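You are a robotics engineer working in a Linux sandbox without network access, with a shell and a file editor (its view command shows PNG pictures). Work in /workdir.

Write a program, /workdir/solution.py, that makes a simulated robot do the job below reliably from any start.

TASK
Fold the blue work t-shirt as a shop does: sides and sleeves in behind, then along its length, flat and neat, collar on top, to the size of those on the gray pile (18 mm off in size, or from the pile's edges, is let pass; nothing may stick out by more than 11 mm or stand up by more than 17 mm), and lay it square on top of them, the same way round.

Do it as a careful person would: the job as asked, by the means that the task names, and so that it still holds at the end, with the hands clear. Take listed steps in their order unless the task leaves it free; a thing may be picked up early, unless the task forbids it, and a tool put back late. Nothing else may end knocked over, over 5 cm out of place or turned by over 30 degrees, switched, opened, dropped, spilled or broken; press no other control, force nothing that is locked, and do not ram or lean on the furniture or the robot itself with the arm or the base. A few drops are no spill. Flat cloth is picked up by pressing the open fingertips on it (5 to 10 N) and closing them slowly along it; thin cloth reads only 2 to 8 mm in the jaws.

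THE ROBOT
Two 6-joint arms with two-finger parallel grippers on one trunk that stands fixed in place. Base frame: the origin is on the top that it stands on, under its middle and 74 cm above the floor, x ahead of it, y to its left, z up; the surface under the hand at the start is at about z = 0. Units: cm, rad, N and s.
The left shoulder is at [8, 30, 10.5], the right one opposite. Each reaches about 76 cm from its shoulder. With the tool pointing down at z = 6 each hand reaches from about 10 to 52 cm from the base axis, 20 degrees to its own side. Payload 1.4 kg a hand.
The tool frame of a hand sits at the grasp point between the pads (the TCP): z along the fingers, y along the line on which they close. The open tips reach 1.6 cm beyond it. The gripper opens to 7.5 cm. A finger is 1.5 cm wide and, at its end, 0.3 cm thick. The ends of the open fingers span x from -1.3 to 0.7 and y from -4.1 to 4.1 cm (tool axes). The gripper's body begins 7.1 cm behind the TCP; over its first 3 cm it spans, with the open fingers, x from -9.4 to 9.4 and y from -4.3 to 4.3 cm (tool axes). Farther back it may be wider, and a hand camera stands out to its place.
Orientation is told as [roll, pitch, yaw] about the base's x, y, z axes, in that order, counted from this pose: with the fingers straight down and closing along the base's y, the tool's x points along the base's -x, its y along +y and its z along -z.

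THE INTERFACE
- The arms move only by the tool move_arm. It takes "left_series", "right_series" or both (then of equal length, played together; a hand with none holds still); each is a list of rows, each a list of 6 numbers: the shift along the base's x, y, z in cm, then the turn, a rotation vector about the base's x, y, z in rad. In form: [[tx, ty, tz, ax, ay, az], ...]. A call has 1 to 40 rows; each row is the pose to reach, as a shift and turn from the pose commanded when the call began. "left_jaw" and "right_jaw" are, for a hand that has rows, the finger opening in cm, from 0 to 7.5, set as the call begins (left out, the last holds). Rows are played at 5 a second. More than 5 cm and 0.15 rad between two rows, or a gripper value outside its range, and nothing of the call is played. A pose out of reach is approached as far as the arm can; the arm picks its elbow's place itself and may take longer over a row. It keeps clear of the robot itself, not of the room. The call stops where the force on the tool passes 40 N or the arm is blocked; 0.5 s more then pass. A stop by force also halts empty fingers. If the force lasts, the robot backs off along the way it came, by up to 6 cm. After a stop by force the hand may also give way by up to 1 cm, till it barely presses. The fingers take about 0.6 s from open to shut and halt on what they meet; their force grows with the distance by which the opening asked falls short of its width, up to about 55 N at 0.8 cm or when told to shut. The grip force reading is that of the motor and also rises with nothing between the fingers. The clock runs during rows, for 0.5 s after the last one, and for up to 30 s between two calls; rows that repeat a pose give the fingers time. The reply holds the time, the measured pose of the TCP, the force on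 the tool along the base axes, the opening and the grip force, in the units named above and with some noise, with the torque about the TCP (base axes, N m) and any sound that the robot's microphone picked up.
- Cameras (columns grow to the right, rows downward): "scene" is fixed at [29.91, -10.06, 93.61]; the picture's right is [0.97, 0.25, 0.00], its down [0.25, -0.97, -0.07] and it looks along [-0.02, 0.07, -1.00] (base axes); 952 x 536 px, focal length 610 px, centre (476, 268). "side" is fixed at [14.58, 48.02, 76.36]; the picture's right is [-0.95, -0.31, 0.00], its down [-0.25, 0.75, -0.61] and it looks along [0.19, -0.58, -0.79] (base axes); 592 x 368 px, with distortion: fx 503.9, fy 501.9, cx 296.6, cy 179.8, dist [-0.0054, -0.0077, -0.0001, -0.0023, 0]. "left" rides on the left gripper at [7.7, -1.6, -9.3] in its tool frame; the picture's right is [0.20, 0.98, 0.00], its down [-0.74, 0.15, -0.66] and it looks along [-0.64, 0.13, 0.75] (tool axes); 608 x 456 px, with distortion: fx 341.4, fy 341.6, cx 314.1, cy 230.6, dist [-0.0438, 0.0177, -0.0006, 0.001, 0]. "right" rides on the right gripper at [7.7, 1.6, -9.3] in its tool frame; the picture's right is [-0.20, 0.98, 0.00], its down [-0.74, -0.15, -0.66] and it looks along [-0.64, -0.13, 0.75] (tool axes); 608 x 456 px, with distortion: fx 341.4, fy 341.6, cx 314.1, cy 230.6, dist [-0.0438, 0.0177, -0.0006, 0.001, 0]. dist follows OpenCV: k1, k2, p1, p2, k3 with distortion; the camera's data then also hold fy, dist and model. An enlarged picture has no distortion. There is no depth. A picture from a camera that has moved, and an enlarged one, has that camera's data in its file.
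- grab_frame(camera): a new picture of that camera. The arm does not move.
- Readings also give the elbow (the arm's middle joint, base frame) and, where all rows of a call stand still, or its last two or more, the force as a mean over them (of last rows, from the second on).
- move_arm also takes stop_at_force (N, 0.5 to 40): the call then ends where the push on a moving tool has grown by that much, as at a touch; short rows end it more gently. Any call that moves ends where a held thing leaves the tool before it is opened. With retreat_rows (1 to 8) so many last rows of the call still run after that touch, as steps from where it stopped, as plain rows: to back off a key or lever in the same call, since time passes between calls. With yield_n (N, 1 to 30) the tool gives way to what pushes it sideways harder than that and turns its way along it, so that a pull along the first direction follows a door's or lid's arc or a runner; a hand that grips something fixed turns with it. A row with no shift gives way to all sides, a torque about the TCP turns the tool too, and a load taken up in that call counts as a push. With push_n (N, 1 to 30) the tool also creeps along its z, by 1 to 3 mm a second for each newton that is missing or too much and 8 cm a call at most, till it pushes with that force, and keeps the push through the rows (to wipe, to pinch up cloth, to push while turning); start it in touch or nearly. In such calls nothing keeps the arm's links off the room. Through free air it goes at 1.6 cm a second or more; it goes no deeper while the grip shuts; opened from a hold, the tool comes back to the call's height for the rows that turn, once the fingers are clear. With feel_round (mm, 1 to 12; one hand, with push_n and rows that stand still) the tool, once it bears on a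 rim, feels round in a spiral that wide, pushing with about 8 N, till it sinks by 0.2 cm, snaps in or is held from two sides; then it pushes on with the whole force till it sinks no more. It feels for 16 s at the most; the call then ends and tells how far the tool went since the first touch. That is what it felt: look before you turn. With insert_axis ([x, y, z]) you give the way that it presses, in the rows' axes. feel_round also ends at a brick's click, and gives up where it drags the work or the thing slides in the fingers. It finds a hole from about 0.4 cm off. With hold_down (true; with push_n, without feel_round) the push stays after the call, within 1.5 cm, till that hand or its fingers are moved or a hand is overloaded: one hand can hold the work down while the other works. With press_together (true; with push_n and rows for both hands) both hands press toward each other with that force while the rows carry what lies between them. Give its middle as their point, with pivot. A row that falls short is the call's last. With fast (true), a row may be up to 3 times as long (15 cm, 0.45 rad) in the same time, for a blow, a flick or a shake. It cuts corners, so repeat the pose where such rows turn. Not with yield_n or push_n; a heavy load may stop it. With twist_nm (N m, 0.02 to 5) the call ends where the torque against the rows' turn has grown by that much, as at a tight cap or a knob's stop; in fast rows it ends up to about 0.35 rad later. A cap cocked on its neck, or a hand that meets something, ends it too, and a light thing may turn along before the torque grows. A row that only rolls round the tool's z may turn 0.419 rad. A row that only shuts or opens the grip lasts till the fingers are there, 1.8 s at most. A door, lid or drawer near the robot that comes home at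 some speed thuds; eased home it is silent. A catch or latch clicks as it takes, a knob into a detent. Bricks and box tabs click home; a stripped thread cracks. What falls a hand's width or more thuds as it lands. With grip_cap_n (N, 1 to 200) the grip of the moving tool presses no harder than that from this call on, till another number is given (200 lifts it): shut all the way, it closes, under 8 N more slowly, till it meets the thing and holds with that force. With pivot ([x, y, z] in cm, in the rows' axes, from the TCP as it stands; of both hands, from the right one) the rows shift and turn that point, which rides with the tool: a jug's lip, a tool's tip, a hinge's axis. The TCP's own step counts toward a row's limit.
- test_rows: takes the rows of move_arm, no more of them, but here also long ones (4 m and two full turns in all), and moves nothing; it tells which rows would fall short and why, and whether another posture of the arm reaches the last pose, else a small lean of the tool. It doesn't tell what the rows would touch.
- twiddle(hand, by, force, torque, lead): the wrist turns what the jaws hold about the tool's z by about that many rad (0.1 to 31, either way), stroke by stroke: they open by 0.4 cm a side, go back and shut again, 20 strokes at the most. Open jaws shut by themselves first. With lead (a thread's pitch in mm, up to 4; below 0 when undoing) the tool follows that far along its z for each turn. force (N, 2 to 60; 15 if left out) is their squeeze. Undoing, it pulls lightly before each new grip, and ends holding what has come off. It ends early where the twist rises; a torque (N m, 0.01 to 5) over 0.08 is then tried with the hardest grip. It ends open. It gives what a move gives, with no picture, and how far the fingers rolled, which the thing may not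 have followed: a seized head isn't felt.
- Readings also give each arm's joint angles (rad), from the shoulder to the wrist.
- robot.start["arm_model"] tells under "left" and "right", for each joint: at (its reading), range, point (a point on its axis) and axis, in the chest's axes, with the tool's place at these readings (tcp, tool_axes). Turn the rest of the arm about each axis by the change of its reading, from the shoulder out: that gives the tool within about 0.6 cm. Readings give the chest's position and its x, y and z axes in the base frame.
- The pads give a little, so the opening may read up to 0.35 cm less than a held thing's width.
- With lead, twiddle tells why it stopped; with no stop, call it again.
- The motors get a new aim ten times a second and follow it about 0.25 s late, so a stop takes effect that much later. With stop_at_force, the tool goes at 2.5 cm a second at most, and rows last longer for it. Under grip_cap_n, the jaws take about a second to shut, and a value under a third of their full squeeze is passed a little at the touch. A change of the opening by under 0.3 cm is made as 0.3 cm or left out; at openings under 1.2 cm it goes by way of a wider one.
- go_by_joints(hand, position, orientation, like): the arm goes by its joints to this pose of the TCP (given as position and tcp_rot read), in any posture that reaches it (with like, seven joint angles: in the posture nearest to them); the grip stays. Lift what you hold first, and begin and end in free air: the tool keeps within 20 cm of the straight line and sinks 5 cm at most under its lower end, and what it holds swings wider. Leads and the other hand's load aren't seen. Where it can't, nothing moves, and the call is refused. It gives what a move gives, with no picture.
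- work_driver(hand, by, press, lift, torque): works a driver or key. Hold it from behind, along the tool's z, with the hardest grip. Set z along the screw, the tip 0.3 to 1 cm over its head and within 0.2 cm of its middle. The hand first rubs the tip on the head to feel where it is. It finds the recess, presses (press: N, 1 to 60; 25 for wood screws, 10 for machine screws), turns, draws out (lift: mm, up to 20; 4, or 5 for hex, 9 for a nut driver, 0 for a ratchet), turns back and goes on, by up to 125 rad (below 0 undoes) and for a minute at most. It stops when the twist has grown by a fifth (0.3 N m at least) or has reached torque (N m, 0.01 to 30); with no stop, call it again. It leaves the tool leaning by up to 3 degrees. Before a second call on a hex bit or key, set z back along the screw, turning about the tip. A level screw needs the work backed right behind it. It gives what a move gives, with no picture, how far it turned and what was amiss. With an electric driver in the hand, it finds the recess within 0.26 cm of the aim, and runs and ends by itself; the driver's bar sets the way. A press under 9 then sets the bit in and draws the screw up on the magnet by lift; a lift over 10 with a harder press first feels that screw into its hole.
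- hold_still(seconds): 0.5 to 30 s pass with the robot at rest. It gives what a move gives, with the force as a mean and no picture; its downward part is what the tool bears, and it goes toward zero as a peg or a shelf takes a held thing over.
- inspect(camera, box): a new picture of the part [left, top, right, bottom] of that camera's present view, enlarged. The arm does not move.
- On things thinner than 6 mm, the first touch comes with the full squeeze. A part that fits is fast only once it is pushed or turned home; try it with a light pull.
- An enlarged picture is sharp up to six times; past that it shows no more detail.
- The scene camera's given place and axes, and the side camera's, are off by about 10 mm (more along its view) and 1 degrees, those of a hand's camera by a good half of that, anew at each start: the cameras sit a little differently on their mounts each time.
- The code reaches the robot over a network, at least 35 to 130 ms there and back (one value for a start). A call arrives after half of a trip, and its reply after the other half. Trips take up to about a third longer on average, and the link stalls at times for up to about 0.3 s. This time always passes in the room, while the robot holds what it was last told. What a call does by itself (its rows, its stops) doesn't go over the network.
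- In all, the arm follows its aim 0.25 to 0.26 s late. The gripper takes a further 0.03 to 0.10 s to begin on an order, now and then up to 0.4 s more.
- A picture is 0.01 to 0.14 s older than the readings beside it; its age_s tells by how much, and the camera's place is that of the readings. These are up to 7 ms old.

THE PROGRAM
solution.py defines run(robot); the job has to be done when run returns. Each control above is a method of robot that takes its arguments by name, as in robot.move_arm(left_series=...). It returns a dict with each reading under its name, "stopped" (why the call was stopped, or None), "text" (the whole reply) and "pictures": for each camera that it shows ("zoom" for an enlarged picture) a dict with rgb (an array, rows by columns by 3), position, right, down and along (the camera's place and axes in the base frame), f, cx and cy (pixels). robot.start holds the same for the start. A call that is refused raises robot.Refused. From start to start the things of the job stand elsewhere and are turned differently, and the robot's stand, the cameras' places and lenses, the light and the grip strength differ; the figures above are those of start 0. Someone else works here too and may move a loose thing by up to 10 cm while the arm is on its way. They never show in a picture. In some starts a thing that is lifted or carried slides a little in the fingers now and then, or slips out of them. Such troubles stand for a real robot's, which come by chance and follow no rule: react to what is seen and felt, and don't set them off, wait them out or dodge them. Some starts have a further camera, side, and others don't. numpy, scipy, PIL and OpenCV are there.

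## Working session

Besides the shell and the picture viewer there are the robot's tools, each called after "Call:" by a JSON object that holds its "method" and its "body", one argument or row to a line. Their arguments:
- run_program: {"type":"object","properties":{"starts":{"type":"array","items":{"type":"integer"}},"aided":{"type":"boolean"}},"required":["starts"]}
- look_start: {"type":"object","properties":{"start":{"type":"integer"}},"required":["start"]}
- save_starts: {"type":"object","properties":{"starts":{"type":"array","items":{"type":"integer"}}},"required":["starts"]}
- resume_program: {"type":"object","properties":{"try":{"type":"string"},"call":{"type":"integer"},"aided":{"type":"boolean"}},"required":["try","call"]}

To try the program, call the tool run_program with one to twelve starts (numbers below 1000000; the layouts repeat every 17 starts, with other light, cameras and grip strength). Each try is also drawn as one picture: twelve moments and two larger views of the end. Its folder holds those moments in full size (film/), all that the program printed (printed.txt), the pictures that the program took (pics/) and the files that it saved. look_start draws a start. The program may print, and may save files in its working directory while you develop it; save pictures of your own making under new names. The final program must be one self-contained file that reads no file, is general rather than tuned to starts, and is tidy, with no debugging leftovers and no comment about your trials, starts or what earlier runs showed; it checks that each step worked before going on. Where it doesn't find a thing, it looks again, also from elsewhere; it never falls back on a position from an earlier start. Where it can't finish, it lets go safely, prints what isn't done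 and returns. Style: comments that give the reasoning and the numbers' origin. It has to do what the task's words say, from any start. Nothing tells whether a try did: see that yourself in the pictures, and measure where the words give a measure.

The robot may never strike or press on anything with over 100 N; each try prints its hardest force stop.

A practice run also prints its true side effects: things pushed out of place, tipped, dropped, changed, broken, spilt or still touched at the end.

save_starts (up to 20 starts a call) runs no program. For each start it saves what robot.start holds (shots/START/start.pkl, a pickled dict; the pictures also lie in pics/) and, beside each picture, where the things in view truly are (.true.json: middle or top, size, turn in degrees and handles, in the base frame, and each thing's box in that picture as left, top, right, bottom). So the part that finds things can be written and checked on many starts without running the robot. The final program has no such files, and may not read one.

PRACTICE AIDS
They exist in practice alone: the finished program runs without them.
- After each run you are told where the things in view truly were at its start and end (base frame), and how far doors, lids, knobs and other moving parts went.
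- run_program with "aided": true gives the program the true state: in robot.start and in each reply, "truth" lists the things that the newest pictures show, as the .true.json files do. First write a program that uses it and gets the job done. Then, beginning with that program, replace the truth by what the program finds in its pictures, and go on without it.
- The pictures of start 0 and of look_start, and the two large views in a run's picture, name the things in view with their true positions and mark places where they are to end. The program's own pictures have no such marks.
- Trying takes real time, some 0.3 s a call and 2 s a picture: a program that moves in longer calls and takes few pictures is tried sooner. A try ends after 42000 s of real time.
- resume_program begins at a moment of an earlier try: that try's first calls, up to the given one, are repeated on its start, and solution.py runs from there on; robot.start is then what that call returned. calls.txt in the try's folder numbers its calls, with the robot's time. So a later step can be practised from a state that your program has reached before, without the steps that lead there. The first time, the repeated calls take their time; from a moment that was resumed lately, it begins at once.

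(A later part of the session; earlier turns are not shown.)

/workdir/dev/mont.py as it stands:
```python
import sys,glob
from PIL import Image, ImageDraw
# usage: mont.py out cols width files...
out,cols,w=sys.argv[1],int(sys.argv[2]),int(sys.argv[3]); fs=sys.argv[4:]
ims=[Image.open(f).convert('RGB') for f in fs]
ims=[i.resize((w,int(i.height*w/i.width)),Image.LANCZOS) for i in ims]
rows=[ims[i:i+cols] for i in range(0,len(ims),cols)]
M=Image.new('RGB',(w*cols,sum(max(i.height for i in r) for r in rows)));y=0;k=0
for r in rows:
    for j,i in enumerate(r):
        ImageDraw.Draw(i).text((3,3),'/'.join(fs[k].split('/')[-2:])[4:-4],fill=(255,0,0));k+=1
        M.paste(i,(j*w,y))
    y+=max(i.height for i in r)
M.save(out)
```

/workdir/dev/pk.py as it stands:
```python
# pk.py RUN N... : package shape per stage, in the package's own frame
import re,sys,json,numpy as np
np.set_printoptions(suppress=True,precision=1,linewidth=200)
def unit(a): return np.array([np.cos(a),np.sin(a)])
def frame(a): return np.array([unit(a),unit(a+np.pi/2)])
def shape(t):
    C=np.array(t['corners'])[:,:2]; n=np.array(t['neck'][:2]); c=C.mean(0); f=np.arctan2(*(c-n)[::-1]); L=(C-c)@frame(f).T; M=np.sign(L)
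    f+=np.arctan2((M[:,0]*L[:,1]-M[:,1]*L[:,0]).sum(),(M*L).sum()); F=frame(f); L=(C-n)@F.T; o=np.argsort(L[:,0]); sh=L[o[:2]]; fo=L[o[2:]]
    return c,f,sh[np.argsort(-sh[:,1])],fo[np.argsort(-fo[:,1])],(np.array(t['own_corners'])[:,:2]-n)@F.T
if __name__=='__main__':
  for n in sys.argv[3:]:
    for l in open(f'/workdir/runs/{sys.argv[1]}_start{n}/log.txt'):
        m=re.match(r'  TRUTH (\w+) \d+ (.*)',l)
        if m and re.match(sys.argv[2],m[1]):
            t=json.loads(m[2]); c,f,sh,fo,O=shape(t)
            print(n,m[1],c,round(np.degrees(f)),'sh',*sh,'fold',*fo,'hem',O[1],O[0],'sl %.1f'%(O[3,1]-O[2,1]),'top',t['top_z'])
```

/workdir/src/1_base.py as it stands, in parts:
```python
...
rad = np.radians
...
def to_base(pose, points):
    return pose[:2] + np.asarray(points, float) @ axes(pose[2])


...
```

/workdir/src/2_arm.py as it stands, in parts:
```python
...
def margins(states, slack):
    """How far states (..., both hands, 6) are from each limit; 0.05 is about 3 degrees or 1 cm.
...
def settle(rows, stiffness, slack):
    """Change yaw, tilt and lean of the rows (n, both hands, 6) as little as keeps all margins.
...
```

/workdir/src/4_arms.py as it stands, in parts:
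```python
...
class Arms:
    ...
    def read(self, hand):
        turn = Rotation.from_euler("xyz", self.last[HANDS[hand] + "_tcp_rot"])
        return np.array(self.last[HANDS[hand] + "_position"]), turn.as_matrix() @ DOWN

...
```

View /tmp/m.png

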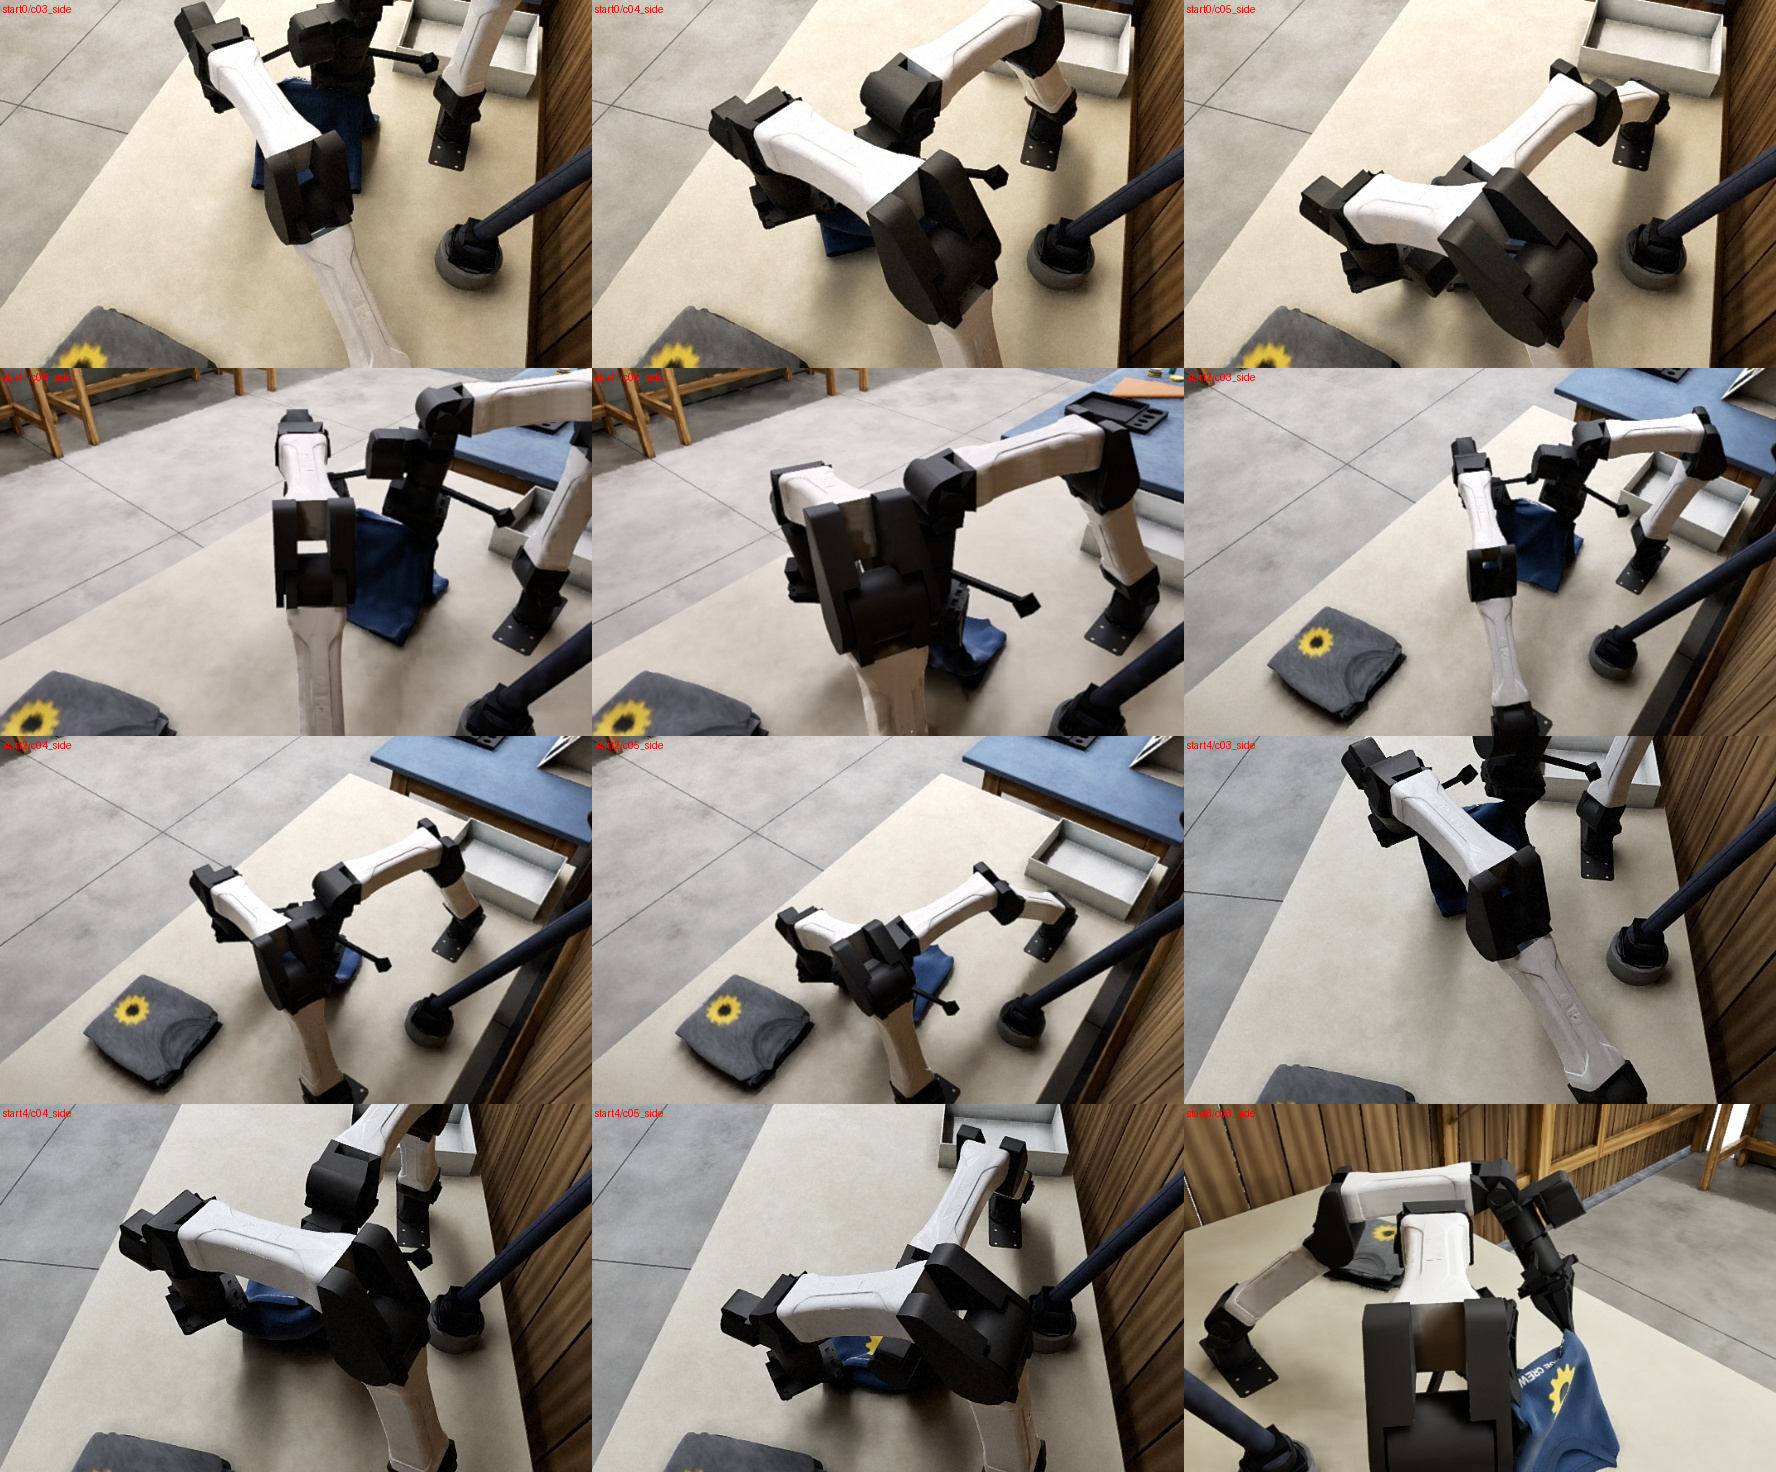

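```bash
cd /workdir; which gcc cc g++ clang; python3 -c "import numba" ; for s in 0 1 8 9 10 14; do echo "== $s"; grep -E "^DRAG|PILE|^piles|^JUDGE" runs/011_start$s/log.txt | awk '/PILE e0[3-9]|PILE z/{exit} {print}' | cut -c1-150 | head -18;  python3 dev/pk.py 011 'd0[3-9]|e02' $s | cut -c1-140; done
```

```text
== 0
  PILE s01 [43.9, 37.5, 3.1] -10.0
  PILE s01 [43.0, 37.9, 1.0] -12.0
piles [43.27 38.6  -0.16] [42.03 37.82 -0.17] [42.92 38.07 -0.17] [43.2  38.66 -0.15]
DRAG 24 expected 40.9 seen 39.1 middle [-12.98 -19.89]
DRAG 12 expected 16.3 seen 11.8 middle [-9.34 -8.33]
DRAG 5 expected 0.0 seen 2.5 middle [-3.23 -4.2 ]
DRAG 2 expected 8.3 seen 8.1 middle [-1.44 -1.61]
DRAG 0 expected 0.0 seen 2.0 middle [ 0.32 -0.54]
  PILE e01 [44.0, 37.5, 3.1] -10.0
JUDGE both [ 2.25 -3.19] 0.9 size [30.23 25.8 ]
0 d03 [28.4 21.1] 35 sh [ 2.1 11.1] [  1.6 -11. ] fold [19.7  8.4] [ 22.6 -10.8] hem [13.9  2.4] [16.6 -3.5] sl 6.6 top 10.5
0 d04 [33.9 30.6] 9 sh [ 2.5 10.5] [  1.5 -10.8] fold [20.4  8.7] [ 22.9 -10.4] hem [ 7.8 -1.4] [13.7 -3.7] sl 5.4 top 10.7
0 d05 [40.  33.6] -1 sh [ 1.8 10.3] [  1.1 -10. ] fold [21.2  8.6] [23.5 -9.9] hem [ 1.6 -1.7] [ 8.  -6.1] sl 5.6 top 9.8
0 d06 [41.9 35.3] 3 sh [ 1.8 10.7] [  1.3 -10.6] fold [21.4  9.4] [ 23.3 -10.8] hem [ 2.  -1.5] [ 5.1 -8.2] sl 5.5 top 9.2
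0 d07 [43.6 35.9] -2 sh [ 1.8 10.8] [  1.1 -11. ] fold [21.4  9.4] [ 23.3 -10.8] hem [ 2.1 -1.5] [ 4.1 -9.6] sl 5.5 top 8.6
0 e02 [44.  35.9] -4 sh [ 1.6 10.9] [  1.5 -10.9] fold [22.8  9.5] [ 23.7 -10.3] hem [ 2.1 -1.5] [ 4.3 -9.6] sl 5.5 top 7.3
== 1
  PILE s01 [43.7, 41.5, 3.1] 19.0
  PILE s01 [42.8, 40.2, 1.0] 16.0
piles [42.41 42.36  0.32] [44.68 40.12  0.34] [44.12 41.07  0.26] [43.27 42.6   0.33]
DRAG 24 expected -0.8 seen 10.8 middle [-16.48 -16.69]
DRAG 12 expected 3.2 seen 7.9 middle [-8.08 -8.82]
DRAG 5 expected -0.0 seen 1.8 middle [-3.6  -3.49]
DRAG 2 expected 2.1 seen 2.9 middle [-1.59 -1.52]
DRAG 0 expected -0.0 seen 2.6 middle [ 0.25 -0.55]
JUDGE both [ 1.56 -4.83] 5.1 size [28.78 23.54]
JUDGE scene [ 0.71 -4.85] 5.7 size [27.46 23.54]
1 d03 [34.2 20.2] 28 sh [ 1.4 11.1] [  1.6 -11.2] fold [19.9  7.7] [ 22.2 -10.4] hem [12.1  5.7] [11.2 -2.4] sl 7.9 top 11.9
1 d04 [40.9 29.1] 31 sh [1.7 9.9] [  1.2 -11.3] fold [21.2  7.8] [22.2 -9.6] hem [4.7 3.8] [ 8.8 -2. ] sl 7.4 top 12.1
1 d05 [44.1 34.7] 29 sh [ 1.9 10.6] [  1.5 -10.4] fold [22.1  8.7] [23.  -8.9] hem [1.6 4.5] [ 2.  -3.2] sl 7.3 top 11.2
1 d06 [45.5 36.8] 29 sh [ 1.8 10.8] [  1.3 -10.3] fold [22.1  9.3] [23.  -9.2] hem [1.7 4.5] [ 0.8 -4.1] sl 7.4 top 10.6
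1 d07 [46.6 38.1] 28 sh [ 1.9 10.9] [  1.2 -10.4] fold [22.3  9.4] [23.2 -9.2] hem [1.8 4.7] [ 0.8 -4.3] sl 7.4 top 10.3
1 e02 [47.2 38.2] 25 sh [ 1.4 10.9] [  1.6 -10.4] fold [24.   9.7] [23.3 -8.6] hem [1.6 4.8] [ 1.  -4.4] sl 7.5 top 7.0
== 8
  PILE s01 [44.6, 41.4, 3.1] 28.0
  PILE s01 [44.0, 40.6, 1.0] 26.0
piles [44.34 40.85  0.49] [43.43 42.44  0.47] [43.6  41.97  0.42] [44.36 40.9   0.48]
DRAG 24 expected -3.7 seen -9.3 middle [-19.46 -13.48]
DRAG 12 expected -11.5 seen -10.1 middle [-8.98 -7.89]
DRAG 5 expected -0.0 seen 1.8 middle [-3.46 -3.75]
DRAG 2 expected 6.0 seen 9.0 middle [-1.08 -1.86]
DRAG 0 expected -0.0 seen 5.2 middle [ 0.72 -0.98]
JUDGE both [ 0.16 -2.58] 4.0 size [24.96 24.2 ]
JUDGE above [ 0.21 -2.35] 2.6 size [24.85 23.56]
JUDGE scene [ 0.07 -2.6 ] 4.3 size [25.11 24.24]
JUDGE both [ 0.13 -2.51] 3.3 size [24.58 24.33]
JUDGE above [ 0.18 -2.26] 1.8 size [24.49 23.26]
JUDGE scene [ 0.12 -2.53] 3.6 size [24.55 24.36]
8 d03 [33.7 21.8] 26 sh [ 1.9 12. ] [  1.8 -11.4] fold [18.6  8.5] [20.5 -9.7] hem [11.9  1.9] [12.8 -5.8] sl 6.7 top 10.8
8 d04 [40.5 30.7] 23 sh [ 2.3 11.5] [  1.5 -11.5] fold [19.1  8.9] [20. -9.] hem [3.2 0.1] [10.2 -5.1] sl 6.2 top 10.8
8 d05 [43.3 36.2] 32 sh [ 1.1 11.5] [  1.1 -11. ] fold [19.4  9.7] [19.9 -9.6] hem [-0.1  0.4] [ 3.9 -6.6] sl 6.1 top 9.9
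8 d06 [43.9 38.9] 35 sh [ 1.7 11.6] [  1.7 -11.2] fold [20.2 10. ] [ 20.7 -10. ] hem [0.  0.4] [ 0.3 -8.1] sl 6.2 top 9.4
8 d07 [44.2 40.4] 28 sh [ 1.1 11.7] [-0.4 -9.3] fold [19.6 11.2] [21.3 -8.9] hem [0.  0.4] [-0.4 -9.3] sl 6.1 top 9.0
8 e02 [45.  40.3] 25 sh [ 0.4 11.8] [ 0.  -9.4] fold [21.6 10.7] [21.8 -8. ] hem [-0.1  0.4] [ 0.  -9.4] sl 5.9 top 8.7
== 9
  PILE s01 [39.1, 40.1, 3.1] -6.0
  PILE s01 [38.1, 40.4, 1.0] -9.0
piles [39.5  40.2  -0.08] [37.33 39.91 -0.12] [37.83 40.73 -0.19] [38.91 40.52 -0.12]
DRAG 24 expected 57.0 seen 56.0 middle [-10.19 -20.2 ]
DRAG 12 expected 29.3 seen 20.0 middle [-10.34  -7.77]
DRAG 5 expected 0.0 seen 0.8 middle [-3.72 -3.56]
DRAG 2 expected 3.0 seen 7.3 middle [-0.76 -2.19]
DRAG 0 expected 0.0 seen 5.7 middle [ 1.03 -1.16]
JUDGE both [ 0.84 -2.88] 3.0 size [25.96 25.13]
JUDGE above [ 0.86 -2.6 ] 4.0 size [26.1  24.59]
9 d03 [27.2 24.3] 60 sh [ 1.6 11.8] [  2.9 -13. ] fold [19.8  8.8] [ 20.1 -11.6] hem [8.9 3.2] [10.  -5.3] sl 4.5 top 10.3
9 d04 [28.7 34. ] 21 sh [ 1.6 11.1] [  1.9 -13. ] fold [20.   9.4] [ 19.8 -11.4] hem [6.8 1.7] [ 8.6 -5.9] sl 4.1 top 10.4
9 d05 [35.1 36.3] 3 sh [ 0.  10.9] [  1.1 -13. ] fold [20.4  9.1] [ 19.4 -11.2] hem [1.3 2.2] [ 2.2 -6.5] sl 3.9 top 9.6
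9 d06 [37.7 37.8] 3 sh [ 0.9 11.2] [  2.  -12.6] fold [21.3  9.7] [ 20.7 -11.6] hem [2.3 2.3] [ 0.6 -8.5] sl 3.8 top 9.0
9 d07 [39.5 38.5] 2 sh [ 1.6 11.2] [  2.5 -12.8] fold [22.   9.8] [ 21.3 -11.6] hem [3.  2.3] [ 1.  -9.1] sl 3.8 top 9.0
9 e02 [40.  38.1] -1 sh [ 1.  11.2] [  3.  -12.7] fold [23.6  9.3] [ 21.7 -10.8] hem [2.8 2.4] [ 1.3 -9.1] sl 3.8 top 8.9
== 10
  PILE s01 [36.2, 38.5, 3.1] -22.0
  PILE s01 [35.1, 38.1, 1.0] -25.0
piles [37.12 38.21 -0.42] [34.15 40.61 -0.4 ] [35.18 39.44 -0.46] [36.85 38.45 -0.42]
DRAG 24 expected 86.7 seen 73.4 middle [ -5.17 -17.59]
DRAG 12 expected 62.2 seen 55.7 middle [-9.49 -9.07]
  PILE d05 [35.2, 38.1, 1.0] -25.0
DRAG 5 expected 0.0 seen 3.8 middle [-3.53 -3.73]
DRAG 2 expected 7.5 seen 13.1 middle [-0.83 -2.05]
DRAG 0 expected 0.0 seen 1.6 middle [ 0.08 -0.37]
JUDGE both [-0.34 -1.06] 7.5 size [25.59 27.36]
JUDGE scene [-0.33 -2.07] 7.7 size [25.6  25.43]
10 d03 [24.3 26.4] 57 sh [ 1.6 11.4] [  1.5 -11.1] fold [18.   9.2] [ 19.6 -10.5] hem [11.1  3.5] [12.9 -5. ] sl 5.0 top 10.6
10 d04 [23.9 35.5] 40 sh [ 1.5 10.4] [  0.7 -10.9] fold [18.8  8.5] [20.6 -9.9] hem [6.8 0.5] [ 9.2 -6.6] sl 4.1 top 10.2
10 d05 [31.2 37. ] -10 sh [ 1.  10.5] [  0.7 -11.3] fold [19.9  7.8] [21.1 -9.7] hem [ 0.5 -0.1] [ 2.8 -7.1] sl 3.7 top 9.1
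10 d06 [33.5 38.4] -8 sh [ 1.6 10.6] [  0.9 -11. ] fold [20.6  8.5] [22.2 -9.8] hem [ 0.8 -0.3] [-0.5 -8.4] sl 3.6 top 8.6
10 d07 [35.  38.7] -16 sh [ 0.7 10.8] [-1.4 -9.6] fold [19.9  9.6] [22.3 -8.6] hem [ 0.6 -0.2] [-1.4 -9.6] sl 3.6 top 8.2
10 e02 [35.5 38.4] -18 sh [ 0.6 10.9] [-1.  -9.6] fold [21.5  9.9] [22.7 -8.1] hem [ 0.7 -0.2] [-1.  -9.6] sl 3.6 top 7.2
== 14
  PILE s01 [46.9, 41.0, 3.1] -14.0
  PILE s01 [46.0, 41.2, 1.0] -16.0
piles [46.2  41.45 -0.2 ] [45.56 40.95 -0.24] [46.42 40.97 -0.25] [46.4  41.23 -0.21]
DRAG 24 expected 43.9 seen 46.2 middle [-12.79 -19.45]
DRAG 12 expected 23.3 seen 23.4 middle [-9.1  -8.23]
DRAG 5 expected 0.0 seen 5.1 middle [-3.32 -3.99]
DRAG 2 expected 11.1 seen 17.9 middle [-0.78 -2.18]
DRAG 0 expected 0.0 seen 12.0 middle [ 1.41 -1.25]
JUDGE both [ 1.72 -2.5 ] 13.2 size [28.97 25.18]
JUDGE above [ 2.33 -1.84] 12.9 size [27.87 23.9 ]
JUDGE both [ 1.79 -2.44] 13.0 size [29.89 25.3 ]
JUDGE above [ 2.34 -1.81] 10.9 size [28.93 24.07]
JUDGE both [ 1.75 -2.44] 13.1 size [29.96 25.36]
JUDGE above [ 2.28 -1.84] 10.4 size [29.06 24.18]
14 d03 [31.  26.2] 40 sh [ 1.6 10.3] [  0.8 -10.9] fold [17.8  7.7] [ 20.7 -10.4] hem [9.  1.8] [ 8.9 -4.6] sl 6.2 top 10.5
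14 d04 [36.6 35.3] 10 sh [ 2.7 10.1] [  0.9 -11.2] fold [18.3  8.5] [ 21.1 -10.7] hem [ 6.2 -0.4] [ 8.2 -5.3] sl 5.9 top 10.5
14 d05 [42.5 37.4] -5 sh [1.4 9.8] [  0.5 -10.9] fold [19.5  8.6] [ 21.5 -10.7] hem [ 0.1 -0.2] [ 2.9 -6.4] sl 5.9 top 9.6
14 d06 [44.6 39. ] 1 sh [1.7 9.9] [  0.7 -11.1] fold [19.7  8.8] [ 21.9 -11.2] hem [-0.4 -0.1] [ 0.6 -7.8] sl 5.8 top 8.9
14 d07 [47.2 40.1] -5 sh [ 2.1 10.6] [  0.7 -11.3] fold [19.8  8.7] [ 22.3 -10.6] hem [-0.6  0.1] [-0.5 -9.3] sl 5.9 top 8.5
14 e02 [47.8 39.9] -7 sh [ 1.7 10.8] [  1.1 -11.2] fold [21.6  8.6] [22.8 -9.8] hem [-0.6  0. ] [-0.1 -9.3] sl 6.0 top 7.4which: no gcc in (/usr/local/sbin:/usr/local/bin:/usr/sbin:/usr/bin:/sbin:/bin)
which: no cc in (/usr/local/sbin:/usr/local/bin:/usr/sbin:/usr/bin:/sbin:/bin)
which: no g++ in (/usr/local/sbin:/usr/local/bin:/usr/sbin:/usr/bin:/sbin:/bin)
which: no clang in (/usr/local/sbin:/usr/local/bin:/usr/sbin:/usr/bin:/sbin:/bin)
Traceback (most recent call last):
  File "<string>", line 1, in <module>
    import numba
ModuleNotFoundError: No module named 'numba'
```

```bash
cd /workdir; for s in 12 10; do awk '/c travel<approach/{f=1} /p travel/{f=0} f' runs/011_start$s/log.txt | grep -v TEXT | cut -c1-330; done
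```

```text
[40] c travel<approach<fold_length n=17 t=67.7 real=1108 !! margin -0.04 at 14:16
     left [36.64  5.62 10.64] [32. -7. -3.] err [-2.16 10.16  7.14] F [2.9, -2.0, 0.7] w 5.98
     right [ 23.7 -14.4  10.3] [20.  3.  0.] err [ 1.32 -7.53  6.8 ] F [0.9, 2.4, 1.1] w 6.01
[41] c travel<approach<fold_length n=7 t=69.0 real=1112 
     left [36.35  5.82 10.74] [ 34. -10.  -5.] err [-2.46 10.36  7.24] F [3.0, -0.5, 0.4] w 5.98
     right [ 22.95 -10.47  10.21] [22.  6.  2.] err [ 0.57 -3.59  6.71] F [1.0, 2.5, 1.0] w 6.01
[42] c travel<approach<fold_length n=7 t=71.5 real=1118 
     left [38.73 -4.66  3.61] [31. -1. -0.] err [-0.08 -0.11  0.11] F [-7.4, 7.4, -2.3] w 5.98
     right [22.18 -7.02  3.73] [23. -0. -3.] err [-0.2  -0.14  0.23] F [0.1, -0.5, -0.4] w 6.01
  TRUTH c02 43 {"centre": [31.0, -6.9, 0.7], "corners": [[43.2, -26.4, 0.5], [38.1, 19.7, 0.9], [17.6, 16.6, 1.3], [23.7, -28.7, 1.7]], "top_z": 2.7, "own_corners": [[31.6, 19.2, 0.2], [24.6, 17.8, 0.1], [37.1, -21.3, 0.7], [28.9, -18.5, 0.1]], "lies_open": 0.53, "neck": [33.3, -28.5, 0.2]}
[44] c go<fold_length<g n=1 t=72.3 real=1122 
[45] c go<press<pinch n=3 t=73.5 real=1152 
     left [38.77 -4.7   0.58] [31. -1. -0.] err [-0.03 -0.16  0.78] F [3.5, -2.3, 6.1] w 5.98
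     right [22.33 -6.99  0.71] [23.  0. -3.] err [-0.05 -0.11  0.91] F [0.7, 2.3, 5.7] w 5.98
[46] c go<press<pinch n=1 t=74.3 real=1181 
     left [38.73 -4.78  0.52] [31. -1. -0.] err [-0.08 -0.23  1.74] F [4.7, -2.7, 8.3] w 5.98
     right [22.28 -6.96  0.71] [23.  0. -4.] err [-0.09 -0.09  1.07] F [0.5, -0.3, 5.6] w 5.98
[47] c go<set_jaws<pinch n=1 t=76.4 real=1266 
     left [38.63 -4.79  0.51] [31. -2. -1.] err [-0.18 -0.25  1.73] F [-7.4, 6.2, 3.1] w 0.6
     right [22.39 -7.33  0.73] [23. -0. -4.] err [ 0.01 -0.45  1.08] F [-1.5, -3.3, 5.8] w 0.39
[48] c carry<fold_length<g n=12 t=79.4 real=1385 
     left [ 40.37 -18.88  16.26] [ 27. -42. -16.] err [-0.31  0.34 -0.24] F [7.3, -6.5, 2.2] w 0.57
     right [ 24.52 -21.44  16.17] [25. -5. 12.] err [ 0.11  0.1  -0.33] F [0.0, -0.2, -2.7] w 0.39
  TRUTH c03 49 {"centre": [32.3, -19.0, 7.8], "corners": [[42.5, -27.7, 0.1], [38.2, -6.7, 0.7], [19.4, -10.9, 1.3], [27.0, -30.1, 0.2]], "top_z": 19.5, "own_corners": [[32.5, -10.0, 0.2], [25.5, -10.7, 0.2], [37.0, -21.4, 1.1], [31.0, -17.2, 2.7]], "lies_open": 0.22, "neck": [32.7, -28.4, 0.2]}
[51] c carry<fold_length<g n=4 t=80.9 real=1443 
     left [36.39  6.64 10.92] [ 27. -30. -17.] err [-0.56 -0.37 -0.08] F [3.9, -1.8, 1.0] w 0.57
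     right [20.78  4.12 10.69] [26.  2.  7.] err [ 0.09 -0.58 -0.31] F [-1.6, -5.5, -3.0] w 0.39
  TRUTH c04 52 {"centre": [29.0, 1.6, 4.4], "corners": [[40.8, -7.8, 0.6], [39.2, 8.1, 9.0], [20.6, 8.2, 7.6], [18.0, -9.3, 0.6]], "top_z": 13.3, "own_corners": [[30.3, -2.3, 0.1], [23.5, -5.1, 0.4], [32.2, -4.8, 0.5], [28.0, -0.7, 0.6]], "lies_open": 0.23, "neck": [30.7, -10.2, 0.2]}
[54] c carry<fold_length<g n=7 t=83.0 real=1545 
     left [36.13 13.08  2.63] [ 32. -15. -15.] err [-0.21 -0.41  0.43] F [-0.2, -0.4, 0.5] w 0.57
     right [19.79 10.63  2.46] [25. 10.  2.] err [ 0.32 -0.47  0.26] F [2.7, 1.7, 0.9] w 0.39
  TRUTH c05 55 {"centre": [28.6, 4.9, 1.5], "corners": [[40.9, -4.6, 0.8], [38.4, 14.7, 1.9], [18.1, 12.0, 1.3], [18.3, -8.1, 0.9]], "top_z": 4.9, "own_corners": [[30.4, -0.7, 0.2], [23.5, -3.9, 0.4], [32.3, -2.4, 1.2], [27.6, 0.8, 0.7]], "lies_open": 0.27, "neck": [31.1, -7.6, 0.2]}
[57] c go<set_jaws<fold_length n=1 t=84.1 real=1591 
     left [36.13 13.25  2.38] [ 32. -14. -15.] err [-0.21 -0.24  0.18] F [-1.3, 0.2, -0.2] w 4.47
     right [19.55 11.11  2.44] [26. 11.  2.] err [0.08 0.02 0.24] F [1.0, 1.6, 0.8] w 4.5
[40] c travel<approach<fold_length n=17 t=70.5 real=1190 !! margin -0.05 at 14:16
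     left [38.74 -5.19  3.66] [33. -1. -6.] err [ 0.09 -0.19  0.16] F [4.4, -3.9, 1.8] w 6.05
     right [23.25 -6.79  3.86] [19.  0. -0.] err [0.21 0.17 0.36] F [-0.6, -0.3, 0.8] w 6.0
  TRUTH c02 41 {"centre": [30.8, -7.8, 0.7], "corners": [[43.3, -26.3, 0.2], [37.8, 19.1, 0.2], [17.9, 15.6, 1.4], [24.5, -29.7, 1.7]], "top_z": 2.7, "own_corners": [[32.3, 19.0, 0.2], [23.3, 15.2, 0.2], [36.4, -22.5, 1.3], [29.7, -20.4, 0.1]], "lies_open": 0.51, "neck": [35.3, -28.4, 0.2]}
[42] c go<fold_length<g n=1 t=71.4 real=1195 
[43] c go<press<pinch n=3 t=72.8 real=1216 
     left [38.48 -5.09  0.81] [33. -1. -6.] err [-0.17 -0.08  1.01] F [6.1, -5.0, 5.2] w 6.03
     right [23.21 -6.89  0.57] [19.  0. -0.] err [0.18 0.08 0.77] F [0.6, 1.0, 6.0] w 6.0
[44] c go<press<pinch n=1 t=73.5 real=1240 
     left [38.42 -5.18  0.73] [33. -1. -6.] err [-0.23 -0.17  1.73] F [4.9, -1.6, 8.1] w 6.05
     right [23.2  -6.88  0.51] [19.  0. -0.] err [0.17 0.09 1.03] F [0.8, 1.8, 7.3] w 6.0
[45] c go<set_jaws<pinch n=1 t=76.4 real=1354 
     left [38.16 -5.09  0.73] [33. -0. -7.] err [-0.49 -0.08  1.72] F [0.9, 0.1, 6.4] w 0.53
     right [23.12 -6.78  0.53] [19.  1. -0.] err [0.09 0.19 1.05] F [0.2, -0.1, 6.7] w 0.55
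[46] c carry<fold_length<g n=11 t=79.4 real=1468 
     left [ 39.66 -18.41  15.08] [ 42. -30. -19.] err [-0.22  0.35 -0.42] F [6.1, -6.7, 2.6] w 0.51
     right [ 25.   -20.04  15.29] [ 25. -32.   9.] err [ 0.14  0.6  -0.21] F [0.2, 2.1, 1.0] w 0.55
  TRUTH c03 47 {"centre": [31.7, -18.5, 6.5], "corners": [[40.8, -27.7, 0.8], [40.4, -3.9, 0.5], [20.2, -8.8, 1.1], [23.5, -30.5, 1.4]], "top_z": 17.7, "own_corners": [[34.9, -5.1, 0.2], [26.4, -8.4, 0.2], [34.8, -20.9, 0.8], [29.5, -16.1, 0.7]], "lies_open": 0.26, "neck": [33.3, -28.5, 0.2]}
[49] c carry<fold_length<g n=4 t=80.9 real=1528 
     left [36.81  7.7  10.81] [ 38. -16. -15.] err [ 0.24  0.17 -0.19] F [4.0, -2.3, 0.7] w 0.51
     right [21.87  5.61 10.68] [21. -5.  5.] err [ 0.31 -0.04 -0.32] F [-2.8, -6.6, -4.0] w 0.55
  TRUTH c04 50 {"centre": [31.1, 1.5, 4.0], "corners": [[44.0, -5.7, 0.8], [39.2, 9.2, 9.5], [20.9, 4.5, 8.9], [23.1, -11.1, 0.7]], "top_z": 12.7, "own_corners": [[35.3, 5.2, 0.2], [27.4, 1.6, 0.2], [35.6, -2.5, 0.8], [30.3, -3.3, 0.6]], "lies_open": 0.22, "neck": [34.6, -9.6, 0.2]}
[52] c carry<fold_length<g n=7 t=83.0 real=1618 
     left [36.08 13.76  2.28] [35. -9. -8.] err [ 0.02 -0.26  0.08] F [1.9, -0.1, 0.3] w 0.51
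     right [20.81 11.67  2.48] [19. -4. -3.] err [ 0.36 -0.39  0.28] F [-2.1, -5.9, -1.0] w 0.55
  TRUTH c05 53 {"centre": [30.7, 4.3, 1.6], "corners": [[44.0, -2.9, 0.1], [38.4, 15.1, 1.3], [19.7, 9.6, 3.0], [22.5, -8.9, 0.8]], "top_z": 4.8, "own_corners": [[35.1, 6.2, 0.1], [27.2, 2.8, 0.2], [35.2, -0.9, 1.4], [29.9, -1.7, 1.0]], "lies_open": 0.26, "neck": [33.9, -7.3, 0.2]}
[55] c go<set_jaws<fold_length n=1 t=84.1 real=1666 
     left [36.08 13.78  2.29] [35. -9. -8.] err [ 0.02 -0.24  0.09] F [-0.1, -0.5, -0.3] w 4.51
     right [20.66 11.87  2.5 ] [19. -4. -3.] err [ 0.21 -0.19  0.3 ] F [-0.1, -1.2, -0.8] w 4.55
```

```bash
cd /workdir; cat > /tmp/fe.py <<'E'
exec(open('/workdir/dev/off.py').read())
def over(pose, points, z, yaw, tilt=0.0, lean=0):
    s=np.zeros((2,6)); s[:,:2],s[:,2]=to_base(pose,points),z; s[:,3],s[:,4],s[:,5]=pose[2]+np.asarray(yaw),tilt,lean; return s
S=np.zeros((2,5))
for f,y in ((0,0),(20,-2),(35,-2)):
  print('heading',f)
  for z in (3,12,18):
    out=[]
    for a in range(-20,31,5):
        pose=np.array([35,y,rad(f)]); st=over(pose,[[a,8.3],[a,-8.3]],z,rad([-90,90]),0,rad(10))
        r=settle([st],[3,.3,.6],S)[0]; d=np.degrees(r-st)[:,3:]; m=margins(r,S)
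        out.append(f"{a+35}:"+','.join('%d'%v for v in d[0].round())+'|'+','.join('%d'%v for v in d[1].round())+('' if m.min()>.02 else '!%d'%m.argmin()))
    print('  z',z,'  '.join(out))
E
python3 /tmp/fe.py; cat dev/fake2.py
```

```text
heading 0
  z 3 15:0,3,1|0,20,4  20:0,11,3|0,12,3  25:0,10,4|0,11,4  30:0,6,6|0,8,6  35:0,0,6|0,2,6  40:0,0,5|0,1,5  45:0,0,4|0,1,4  50:0,0,4|0,0,4  55:0,8,4|0,-9,3  60:0,18,5|0,-19,3  65:0,28,6|0,-29,4
  z 12 15:0,4,6|0,17,5  20:0,11,3|0,12,3  25:0,10,4|0,11,4  30:0,6,6|0,8,6  35:0,0,6|0,2,6  40:0,0,5|0,1,5  45:0,2,5|0,-3,4  50:0,8,5|0,-9,3  55:0,17,5|0,-18,3  60:0,26,6|0,-27,4  65:0,36,8|0,-37,5
  z 18 15:0,4,8|0,13,8  20:0,12,5|0,8,7  25:0,7,7|0,5,8  30:0,0,8|0,1,8  35:0,3,7|0,-3,7  40:0,7,6|0,-7,5  45:0,11,6|0,-12,4  50:0,17,6|0,-18,3  55:0,25,6|0,-26,4  60:0,33,7|0,-35,4  65:-1,42,8|1,-43,5
heading 20
  z 3 15:0,-3,3|0,3,4  20:0,0,4|0,0,4  25:0,1,3|0,1,3  30:0,2,2|0,2,2  35:0,2,2|0,3,2  40:0,3,3|0,3,3  45:0,2,3|0,2,3  50:0,0,3|0,-7,4  55:0,0,2|0,-17,2  60:0,5,3|0,-27,2  65:0,14,5|0,-38,2
  z 12 15:0,-3,3|0,3,5  20:0,0,4|0,0,4  25:0,1,3|0,1,3  30:0,2,2|0,2,2  35:0,4,3|0,1,3  40:0,3,4|0,-3,4  45:0,-1,4|0,-8,4  50:0,1,3|0,-16,3  55:0,7,4|0,-25,2  60:0,14,6|0,-35,2  65:0,22,8|0,-45,2
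  z 18 15:0,-4,6|0,-7,10  20:0,4,3|0,-4,4  25:0,4,2|0,-3,4  30:0,5,4|0,-6,6  35:0,2,5|0,-8,6  40:0,2,5|0,-12,5  45:0,6,6|0,-17,3  50:0,10,6|0,-24,2  55:0,15,7|0,-32,2  60:0,22,9|0,-42,2  65:-1,29,10|0,-51,2
heading 35
  z 3 15:-2,-22,-2|0,2,7  20:0,-4,4|0,1,4  25:0,2,4|0,2,3  30:0,0,5|0,0,4  35:0,-3,4|0,-2,3  40:0,-3,3|0,-2,2  45:0,-1,3|0,-3,3  50:0,-1,3|0,-12,3  55:0,0,2|0,-22,2  60:0,1,3|0,-33,2  65:0,-1,3|0,-44,2
  z 12 15:-2,-26,-2|0,-2,8  20:0,-4,4|0,1,4  25:0,2,4|0,1,4  30:0,0,5|0,-1,4  35:0,-3,4|0,-3,3  40:0,1,2|0,-6,2  45:0,0,3|0,-12,3  50:0,-1,2|0,-21,2  55:0,2,3|0,-30,2  60:0,2,4|0,-40,2  65:0,8,5|0,-51,1
  z 18 15:-2,-27,1|-1,-16,4  20:0,-5,4|0,-11,2  25:0,-3,4|0,-10,3  30:0,-1,3|0,-10,2  35:0,3,4|0,-12,3  40:0,0,4|0,-16,3  45:0,1,5|0,-20,2  50:0,5,5|0,-28,0  55:0,8,6|0,-37,0  60:0,12,7|0,-46,0  65:0,17,8|0,-57,0
# dry run of solution.py: perfect arms, a made-up cloth, drawn pictures
import sys,pickle,json,os,copy,time,glob,numpy as np,cv2,importlib.util
from scipy.spatial.transform import Rotation as Rot
class Fake:
    class Refused(Exception): pass
    def __init__(s,n,m):
        s.m=m; s.start=pickle.load(open(f'/workdir/shots/{n}/start.pkl','rb')); s.o={k:copy.deepcopy(v) for k,v in s.start.items() if k!='pictures'}; s.o['text']=''; s.o['stopped']=None; s.start['pictures'].pop('side',None)
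        T=sum([json.load(open(f))['things'] for f in sorted(glob.glob(f'/workdir/shots/{n}/pics/000_*.true.json'))],[])
        c=np.array([t for t in T if 'blue' in t['name']][0]['own_corners'])[:,:2]; f=m.heading(c[0]-c[1])+np.pi/2; s.pose=np.r_[(c[0]+c[1])/2-48.15*m.unit(f),f]
        t=[t for t in T if 'gray' in t['name'] and t['centre'][2]>2][0]; s.pile=np.r_[t['centre'][:2],np.radians(t['yaw']-90)]; s.poly=m.SHIRT.copy(); s.stage=0
    def tip(s,h): R=Rot.from_euler('xyz',s.o[h+'_tcp_rot']).as_matrix()@s.m.DOWN; return np.array(s.o[h+'_position'])+1.7*R[:,2],R
    def move_arm(s,**a):
        o,m=s.o,s.m; was=o['left_gripper_width']; l0=s.tip('left')[0]
        for h in ('left','right'):
            r=np.vstack([np.zeros(6),a[h+'_series']]); n=len(r)-1; assert 0<n<=40; k=3 if a.get('fast') else 1
            assert np.linalg.norm(np.diff(r[:,:3],axis=0),axis=1).max()<5*k
            Q=Rot.from_rotvec(r[:,3:]); assert (Q[1:]*Q[:-1].inv()).magnitude().max()<.15*k
            o[h+'_position']=list(np.array(o[h+'_position'])+r[-1,:3]); o[h+'_tcp_rot']=list((Q[-1]*Rot.from_euler('xyz',o[h+'_tcp_rot'])).as_euler('xyz'))
            if h+'_jaw' in a: o[h+'_gripper_width']=max(a[h+'_jaw'],.7 if s.tip(h)[0][2]<4.5 else 0)
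        l,r=s.tip('left')[0][:2],s.tip('right')[0][:2]; now=o['left_gripper_width']
        if was!=.7 and now==.7: s.own=m.to_own(s.pose,[l,r]); s.gb=s.own[0]-[2,.9]
        if was==.7 and now>1 and s.stage<3:
            f=m.wrap(m.heading(l-r)-m.heading(s.own[0]-s.own[1])); s.pose=np.r_[l-s.own[0]@m.axes(f),f]
            if s.stage==0: s.poly[:,1]=np.maximum(s.poly[:,1],-10.3)
            if s.stage==1: s.poly[:,1]=np.minimum(s.poly[:,1],10.3)
            if s.stage==2: s.poly[:,0]=np.minimum(s.poly[:,0],22.5)
            s.stage+=1
        elif s.stage==3 and was==.7:
            R=np.vstack([np.zeros(6),a['left_series']])[:,:2]; f=s.pose[2]; dg=m.heading(s.gb-[10.4,0])
            for d in np.diff(R,axis=0):
                for _ in range(4): f+=d@m.unit(f+dg+np.pi/2)/17/4
            s.pose=np.r_[l-s.gb@m.axes(f),f]
        o['t']+=n*.2+.6; return dict(o)
    def grab_frame(s,camera):
        m=s.m; s.o['t']+=.13; p=dict(s.start['pictures'][camera]); H,W=p['rgb'].shape[:2]; p.pop('dist',None); p['fy']=p['f']
        if camera!='scene':
            t,R=s.tip(camera); y=1 if camera=='right' else -1; p['position']=t+R@[7.7,1.6*y,-11]
            p['right'],p['down'],p['along']=(R@Rot.from_matrix(np.array([[-.2*y,.98,0],[-.74,-.15*y,-.66],[-.64,-.13*y,.75]]).T).as_matrix()).T
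        im=np.full((H,W,3),200,np.uint8); A=np.array([p['right'],p['down'],p['along']])
        def fill(P,z,c):
            P=np.vstack([np.linspace(a,b,12) for a,b in zip(P,np.roll(P,-1,0))]); Y=(np.c_[P,np.full(len(P),z)]-p['position'])@A.T; q=Y[:,:2]/np.maximum(Y[:,2:],1)*p['f']+[p['cx'],p['cy']]; cv2.fillPoly(im,[np.round(q*4).astype(np.int32)],c,8,2)
        ring=3.8*m.unit(np.arange(0,6.3,.5)); low=np.r_[m.to_base(s.pile,m.LOWER_SHIRT[:2]),s.pile[2]+m.LOWER_SHIRT[2]]
        for q,z in ((low,.5),(low,1.5),(s.pile,2.7),(s.pile,3.6)): fill(m.to_base(q,m.FOLDED),z,(90,90,90))
        fill(m.to_base(s.pile,m.PILE_GEAR+ring),4.1,(230,200,40)); z=5.3 if np.linalg.norm(m.to_base(s.pose,[10,0])-s.pile[:2])<9 else .3+.3*s.stage
        fill(m.to_base(s.pose,s.poly),z,(40,70,130)); fill(m.to_base(s.pose,ring+[16.3,0]),z,(230,200,40))
        if camera!='scene': x=317 if camera=='left' else 311; cv2.fillPoly(im,[np.array([[x-4,190],[x+4,190],[x+92,456],[x-92,456]])],(15,15,15))
        p['rgb']=im; return dict(s.o,pictures={camera:p})
for n in sys.argv[1:]:
    os.makedirs(f'/tmp/f{n}',exist_ok=True); os.chdir(f'/tmp/f{n}'); os.system('rm -f *'); open('log.txt','w')
    sp=importlib.util.spec_from_file_location('sol','/workdir/solution.py'); m=importlib.util.module_from_spec(sp); sp.loader.exec_module(m)
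    t=time.process_time(); f=Fake(n,m); m.run(f); print(n,'t',round(f.o['t']),'cpu',round(time.process_time()-t,1),*['\n    '+l.strip()[:150] for l in open('log.txt') if '!!' in l or l.startswith('MOVED')]+[l.strip() for l in open('log.txt') if l.startswith('JUDGE')][:1])
```

```bash
cd /workdir; awk '/d travel<approach/{f=1} /e travel/{f=0} f' runs/011_start1/log.txt | grep -v -E "TEXT|TRUTH|^\[" | cut -c1-130; grep "TRUTH d01" runs/011_start1/log.txt | cut -c1-200; python3 dev/mont.py /tmp/m.png 3 600 runs/011_start1/d0[1457]_scene.jpg runs/011_start1/d07_left.jpg runs/011_start1/e01_left.jpg runs/011_start5/c01_scene.jpg runs/011_start5/c02_scene.jpg runs/011_start1/d05_left.jpg
```

```text
     left [16.52 14.08  4.45] [12. -0.  0.] err [0.15 0.06 0.45] F [0.4, 1.0, 0.7] w 6.03
     right [ 29.   -48.01  14.93] [10. -1.  4.] err [ 0.   -0.01 -0.07] F [-2.2, 1.1, -1.0] w 4.55
package [28.7   4.42] 102.25997312731604 25.13781843443559 [23.11 22.44]
     left [16.5  13.99  0.6 ] [12. -0.  0.] err [ 0.13 -0.03  0.3 ] F [-0.7, 0.1, 1.9] w 6.03
     left [16.53 13.97  0.28] [12. -0.  0.] err [ 0.16 -0.05  0.28] F [-0.3, 0.4, 1.1] w 6.03
     left [16.49 13.93  0.18] [12. -0.  0.] err [ 0.12 -0.09  0.18] F [-0.4, -0.5, 0.3] w 0.23
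     left [16.39 14.05  1.85] [12.  0. -0.] err [ 0.03  0.03 -0.15] F [1.0, -0.2, -1.2] w 0.23
     left [16.4  14.14  1.93] [12.  0. -0.] err [ 0.03  0.12 -0.07] F [-1.0, 1.7, 0.3] w 6.79
     left [16.33 14.14  3.87] [12.  0. -0.] err [-0.04  0.12 -0.13] F [0.6, 0.2, -1.9] w 6.79
     left [16.54 13.96  0.5 ] [12. -0.  0.] err [ 0.17 -0.06  0.2 ] F [0.1, 0.6, 0.2] w 6.79
     left [16.57 13.96  0.12] [12. -0.  0.] err [ 0.2  -0.06  0.35] F [0.9, -3.0, 3.1] w 6.79
     left [16.39 14.09  0.05] [12.  0.  0.] err [0.02 0.08 0.28] F [-1.3, 2.0, 0.9] w 0.21
     left [16.46 14.03  1.95] [12.  0.  0.] err [ 0.09  0.01 -0.05] F [-0.7, -0.1, -1.8] w 0.26
     left [16.48 14.03  2.06] [12.  0.  0.] err [0.11 0.01 0.06] F [0.1, -0.2, -0.1] w 7.49
     left [16.39 14.21  3.81] [12.  0. -0.] err [ 0.03  0.19 -0.19] F [1.0, 0.4, -2.0] w 7.49
     left [16.56 13.94  0.54] [12. -0.  0.] err [ 0.19 -0.08  0.24] F [-0.5, 0.0, 0.2] w 7.49
     left [16.55 13.99  0.1 ] [12. -0.  0.] err [ 0.18 -0.03  0.41] F [1.3, -1.5, 7.6] w 7.49
     left [16.39 14.25  0.07] [12.  0.  0.] err [0.02 0.23 0.38] F [1.0, -0.2, 3.5] w 0.23
     left [15.28 15.21  5.6 ] [12.  0.  0.] err [ 0.12  0.1  -0.4 ] F [-0.1, 0.1, -1.6] w 0.23
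     right [ 28.97 -47.9   12.21] [10.  0.  0.] err [-0.03  0.1   0.21] F [0.7, -0.8, 1.4] w 4.55
     left [37.54 33.25  8.48] [-75.  -0.  -2.] err [-0.21  0.01 -0.02] F [-0.5, -1.2, 0.2] w 0.18
  towed [0.04 0.64] 11.7 95 86
DRAG 24 expected -0.8 seen 10.8 middle [-16.48 -16.69]
     left [44.26 42.74  8.58] [-71.  -0.  -0.] err [-0.33 -0.28  0.08] F [-5.2, -1.2, -2.3] w 0.18
  towed [-0.18 -0.09] 4.7 87 50
DRAG 12 expected 3.2 seen 7.9 middle [-8.08 -8.82]
     left [48.48 48.38  7.67] [-75.   3.   0.] err [-0.48 -0.18  0.17] F [5.0, 1.6, 1.5] w 0.18
  towed [-0.   -0.36] 1.8 91 43
DRAG 5 expected -0.0 seen 1.8 middle [-3.6  -3.49]
     left [49.7  50.92  6.99] [-73.   5.  -0.] err [-0.46 -0.42  0.09] F [-6.8, -3.2, -2.2] w 0.18
  towed [ 0.18 -0.6 ] 0.8 80 38
DRAG 2 expected 2.1 seen 2.9 middle [-1.59 -1.52]
     left [51.28 52.3   6.67] [-75.   7.  -0.] err [-0.38 -0.46  0.17] F [-7.3, -2.6, -1.5] w 0.18
  towed [ 0.08 -0.37] 2.6 76 31
DRAG 0 expected -0.0 seen 2.6 middle [ 0.25 -0.55]
     left [51.44 52.43  6.09] [-75.   8.  -0.] err [-0.21 -0.34  0.29] F [1.8, 0.5, 1.3] w 0.18
     left [51.64 52.54  5.66] [-75.   8.  -0.] err [-0.01 -0.23 -0.14] F [-0.1, -0.9, -0.7] w 5.04
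  TRUTH d01 65 {"centre": [29.0, 5.7, 1.4], "corners": [[42.1, -3.1, 0.8], [37.6, 16.5, 2.7], [17.8, 14.1, 1.9], [20.7, -8.1, 0.6]], "top_z": 3.9, "own_corners": [[31.6, 4.8, 0.2], [23.7, 4.2, 0.1], [
```

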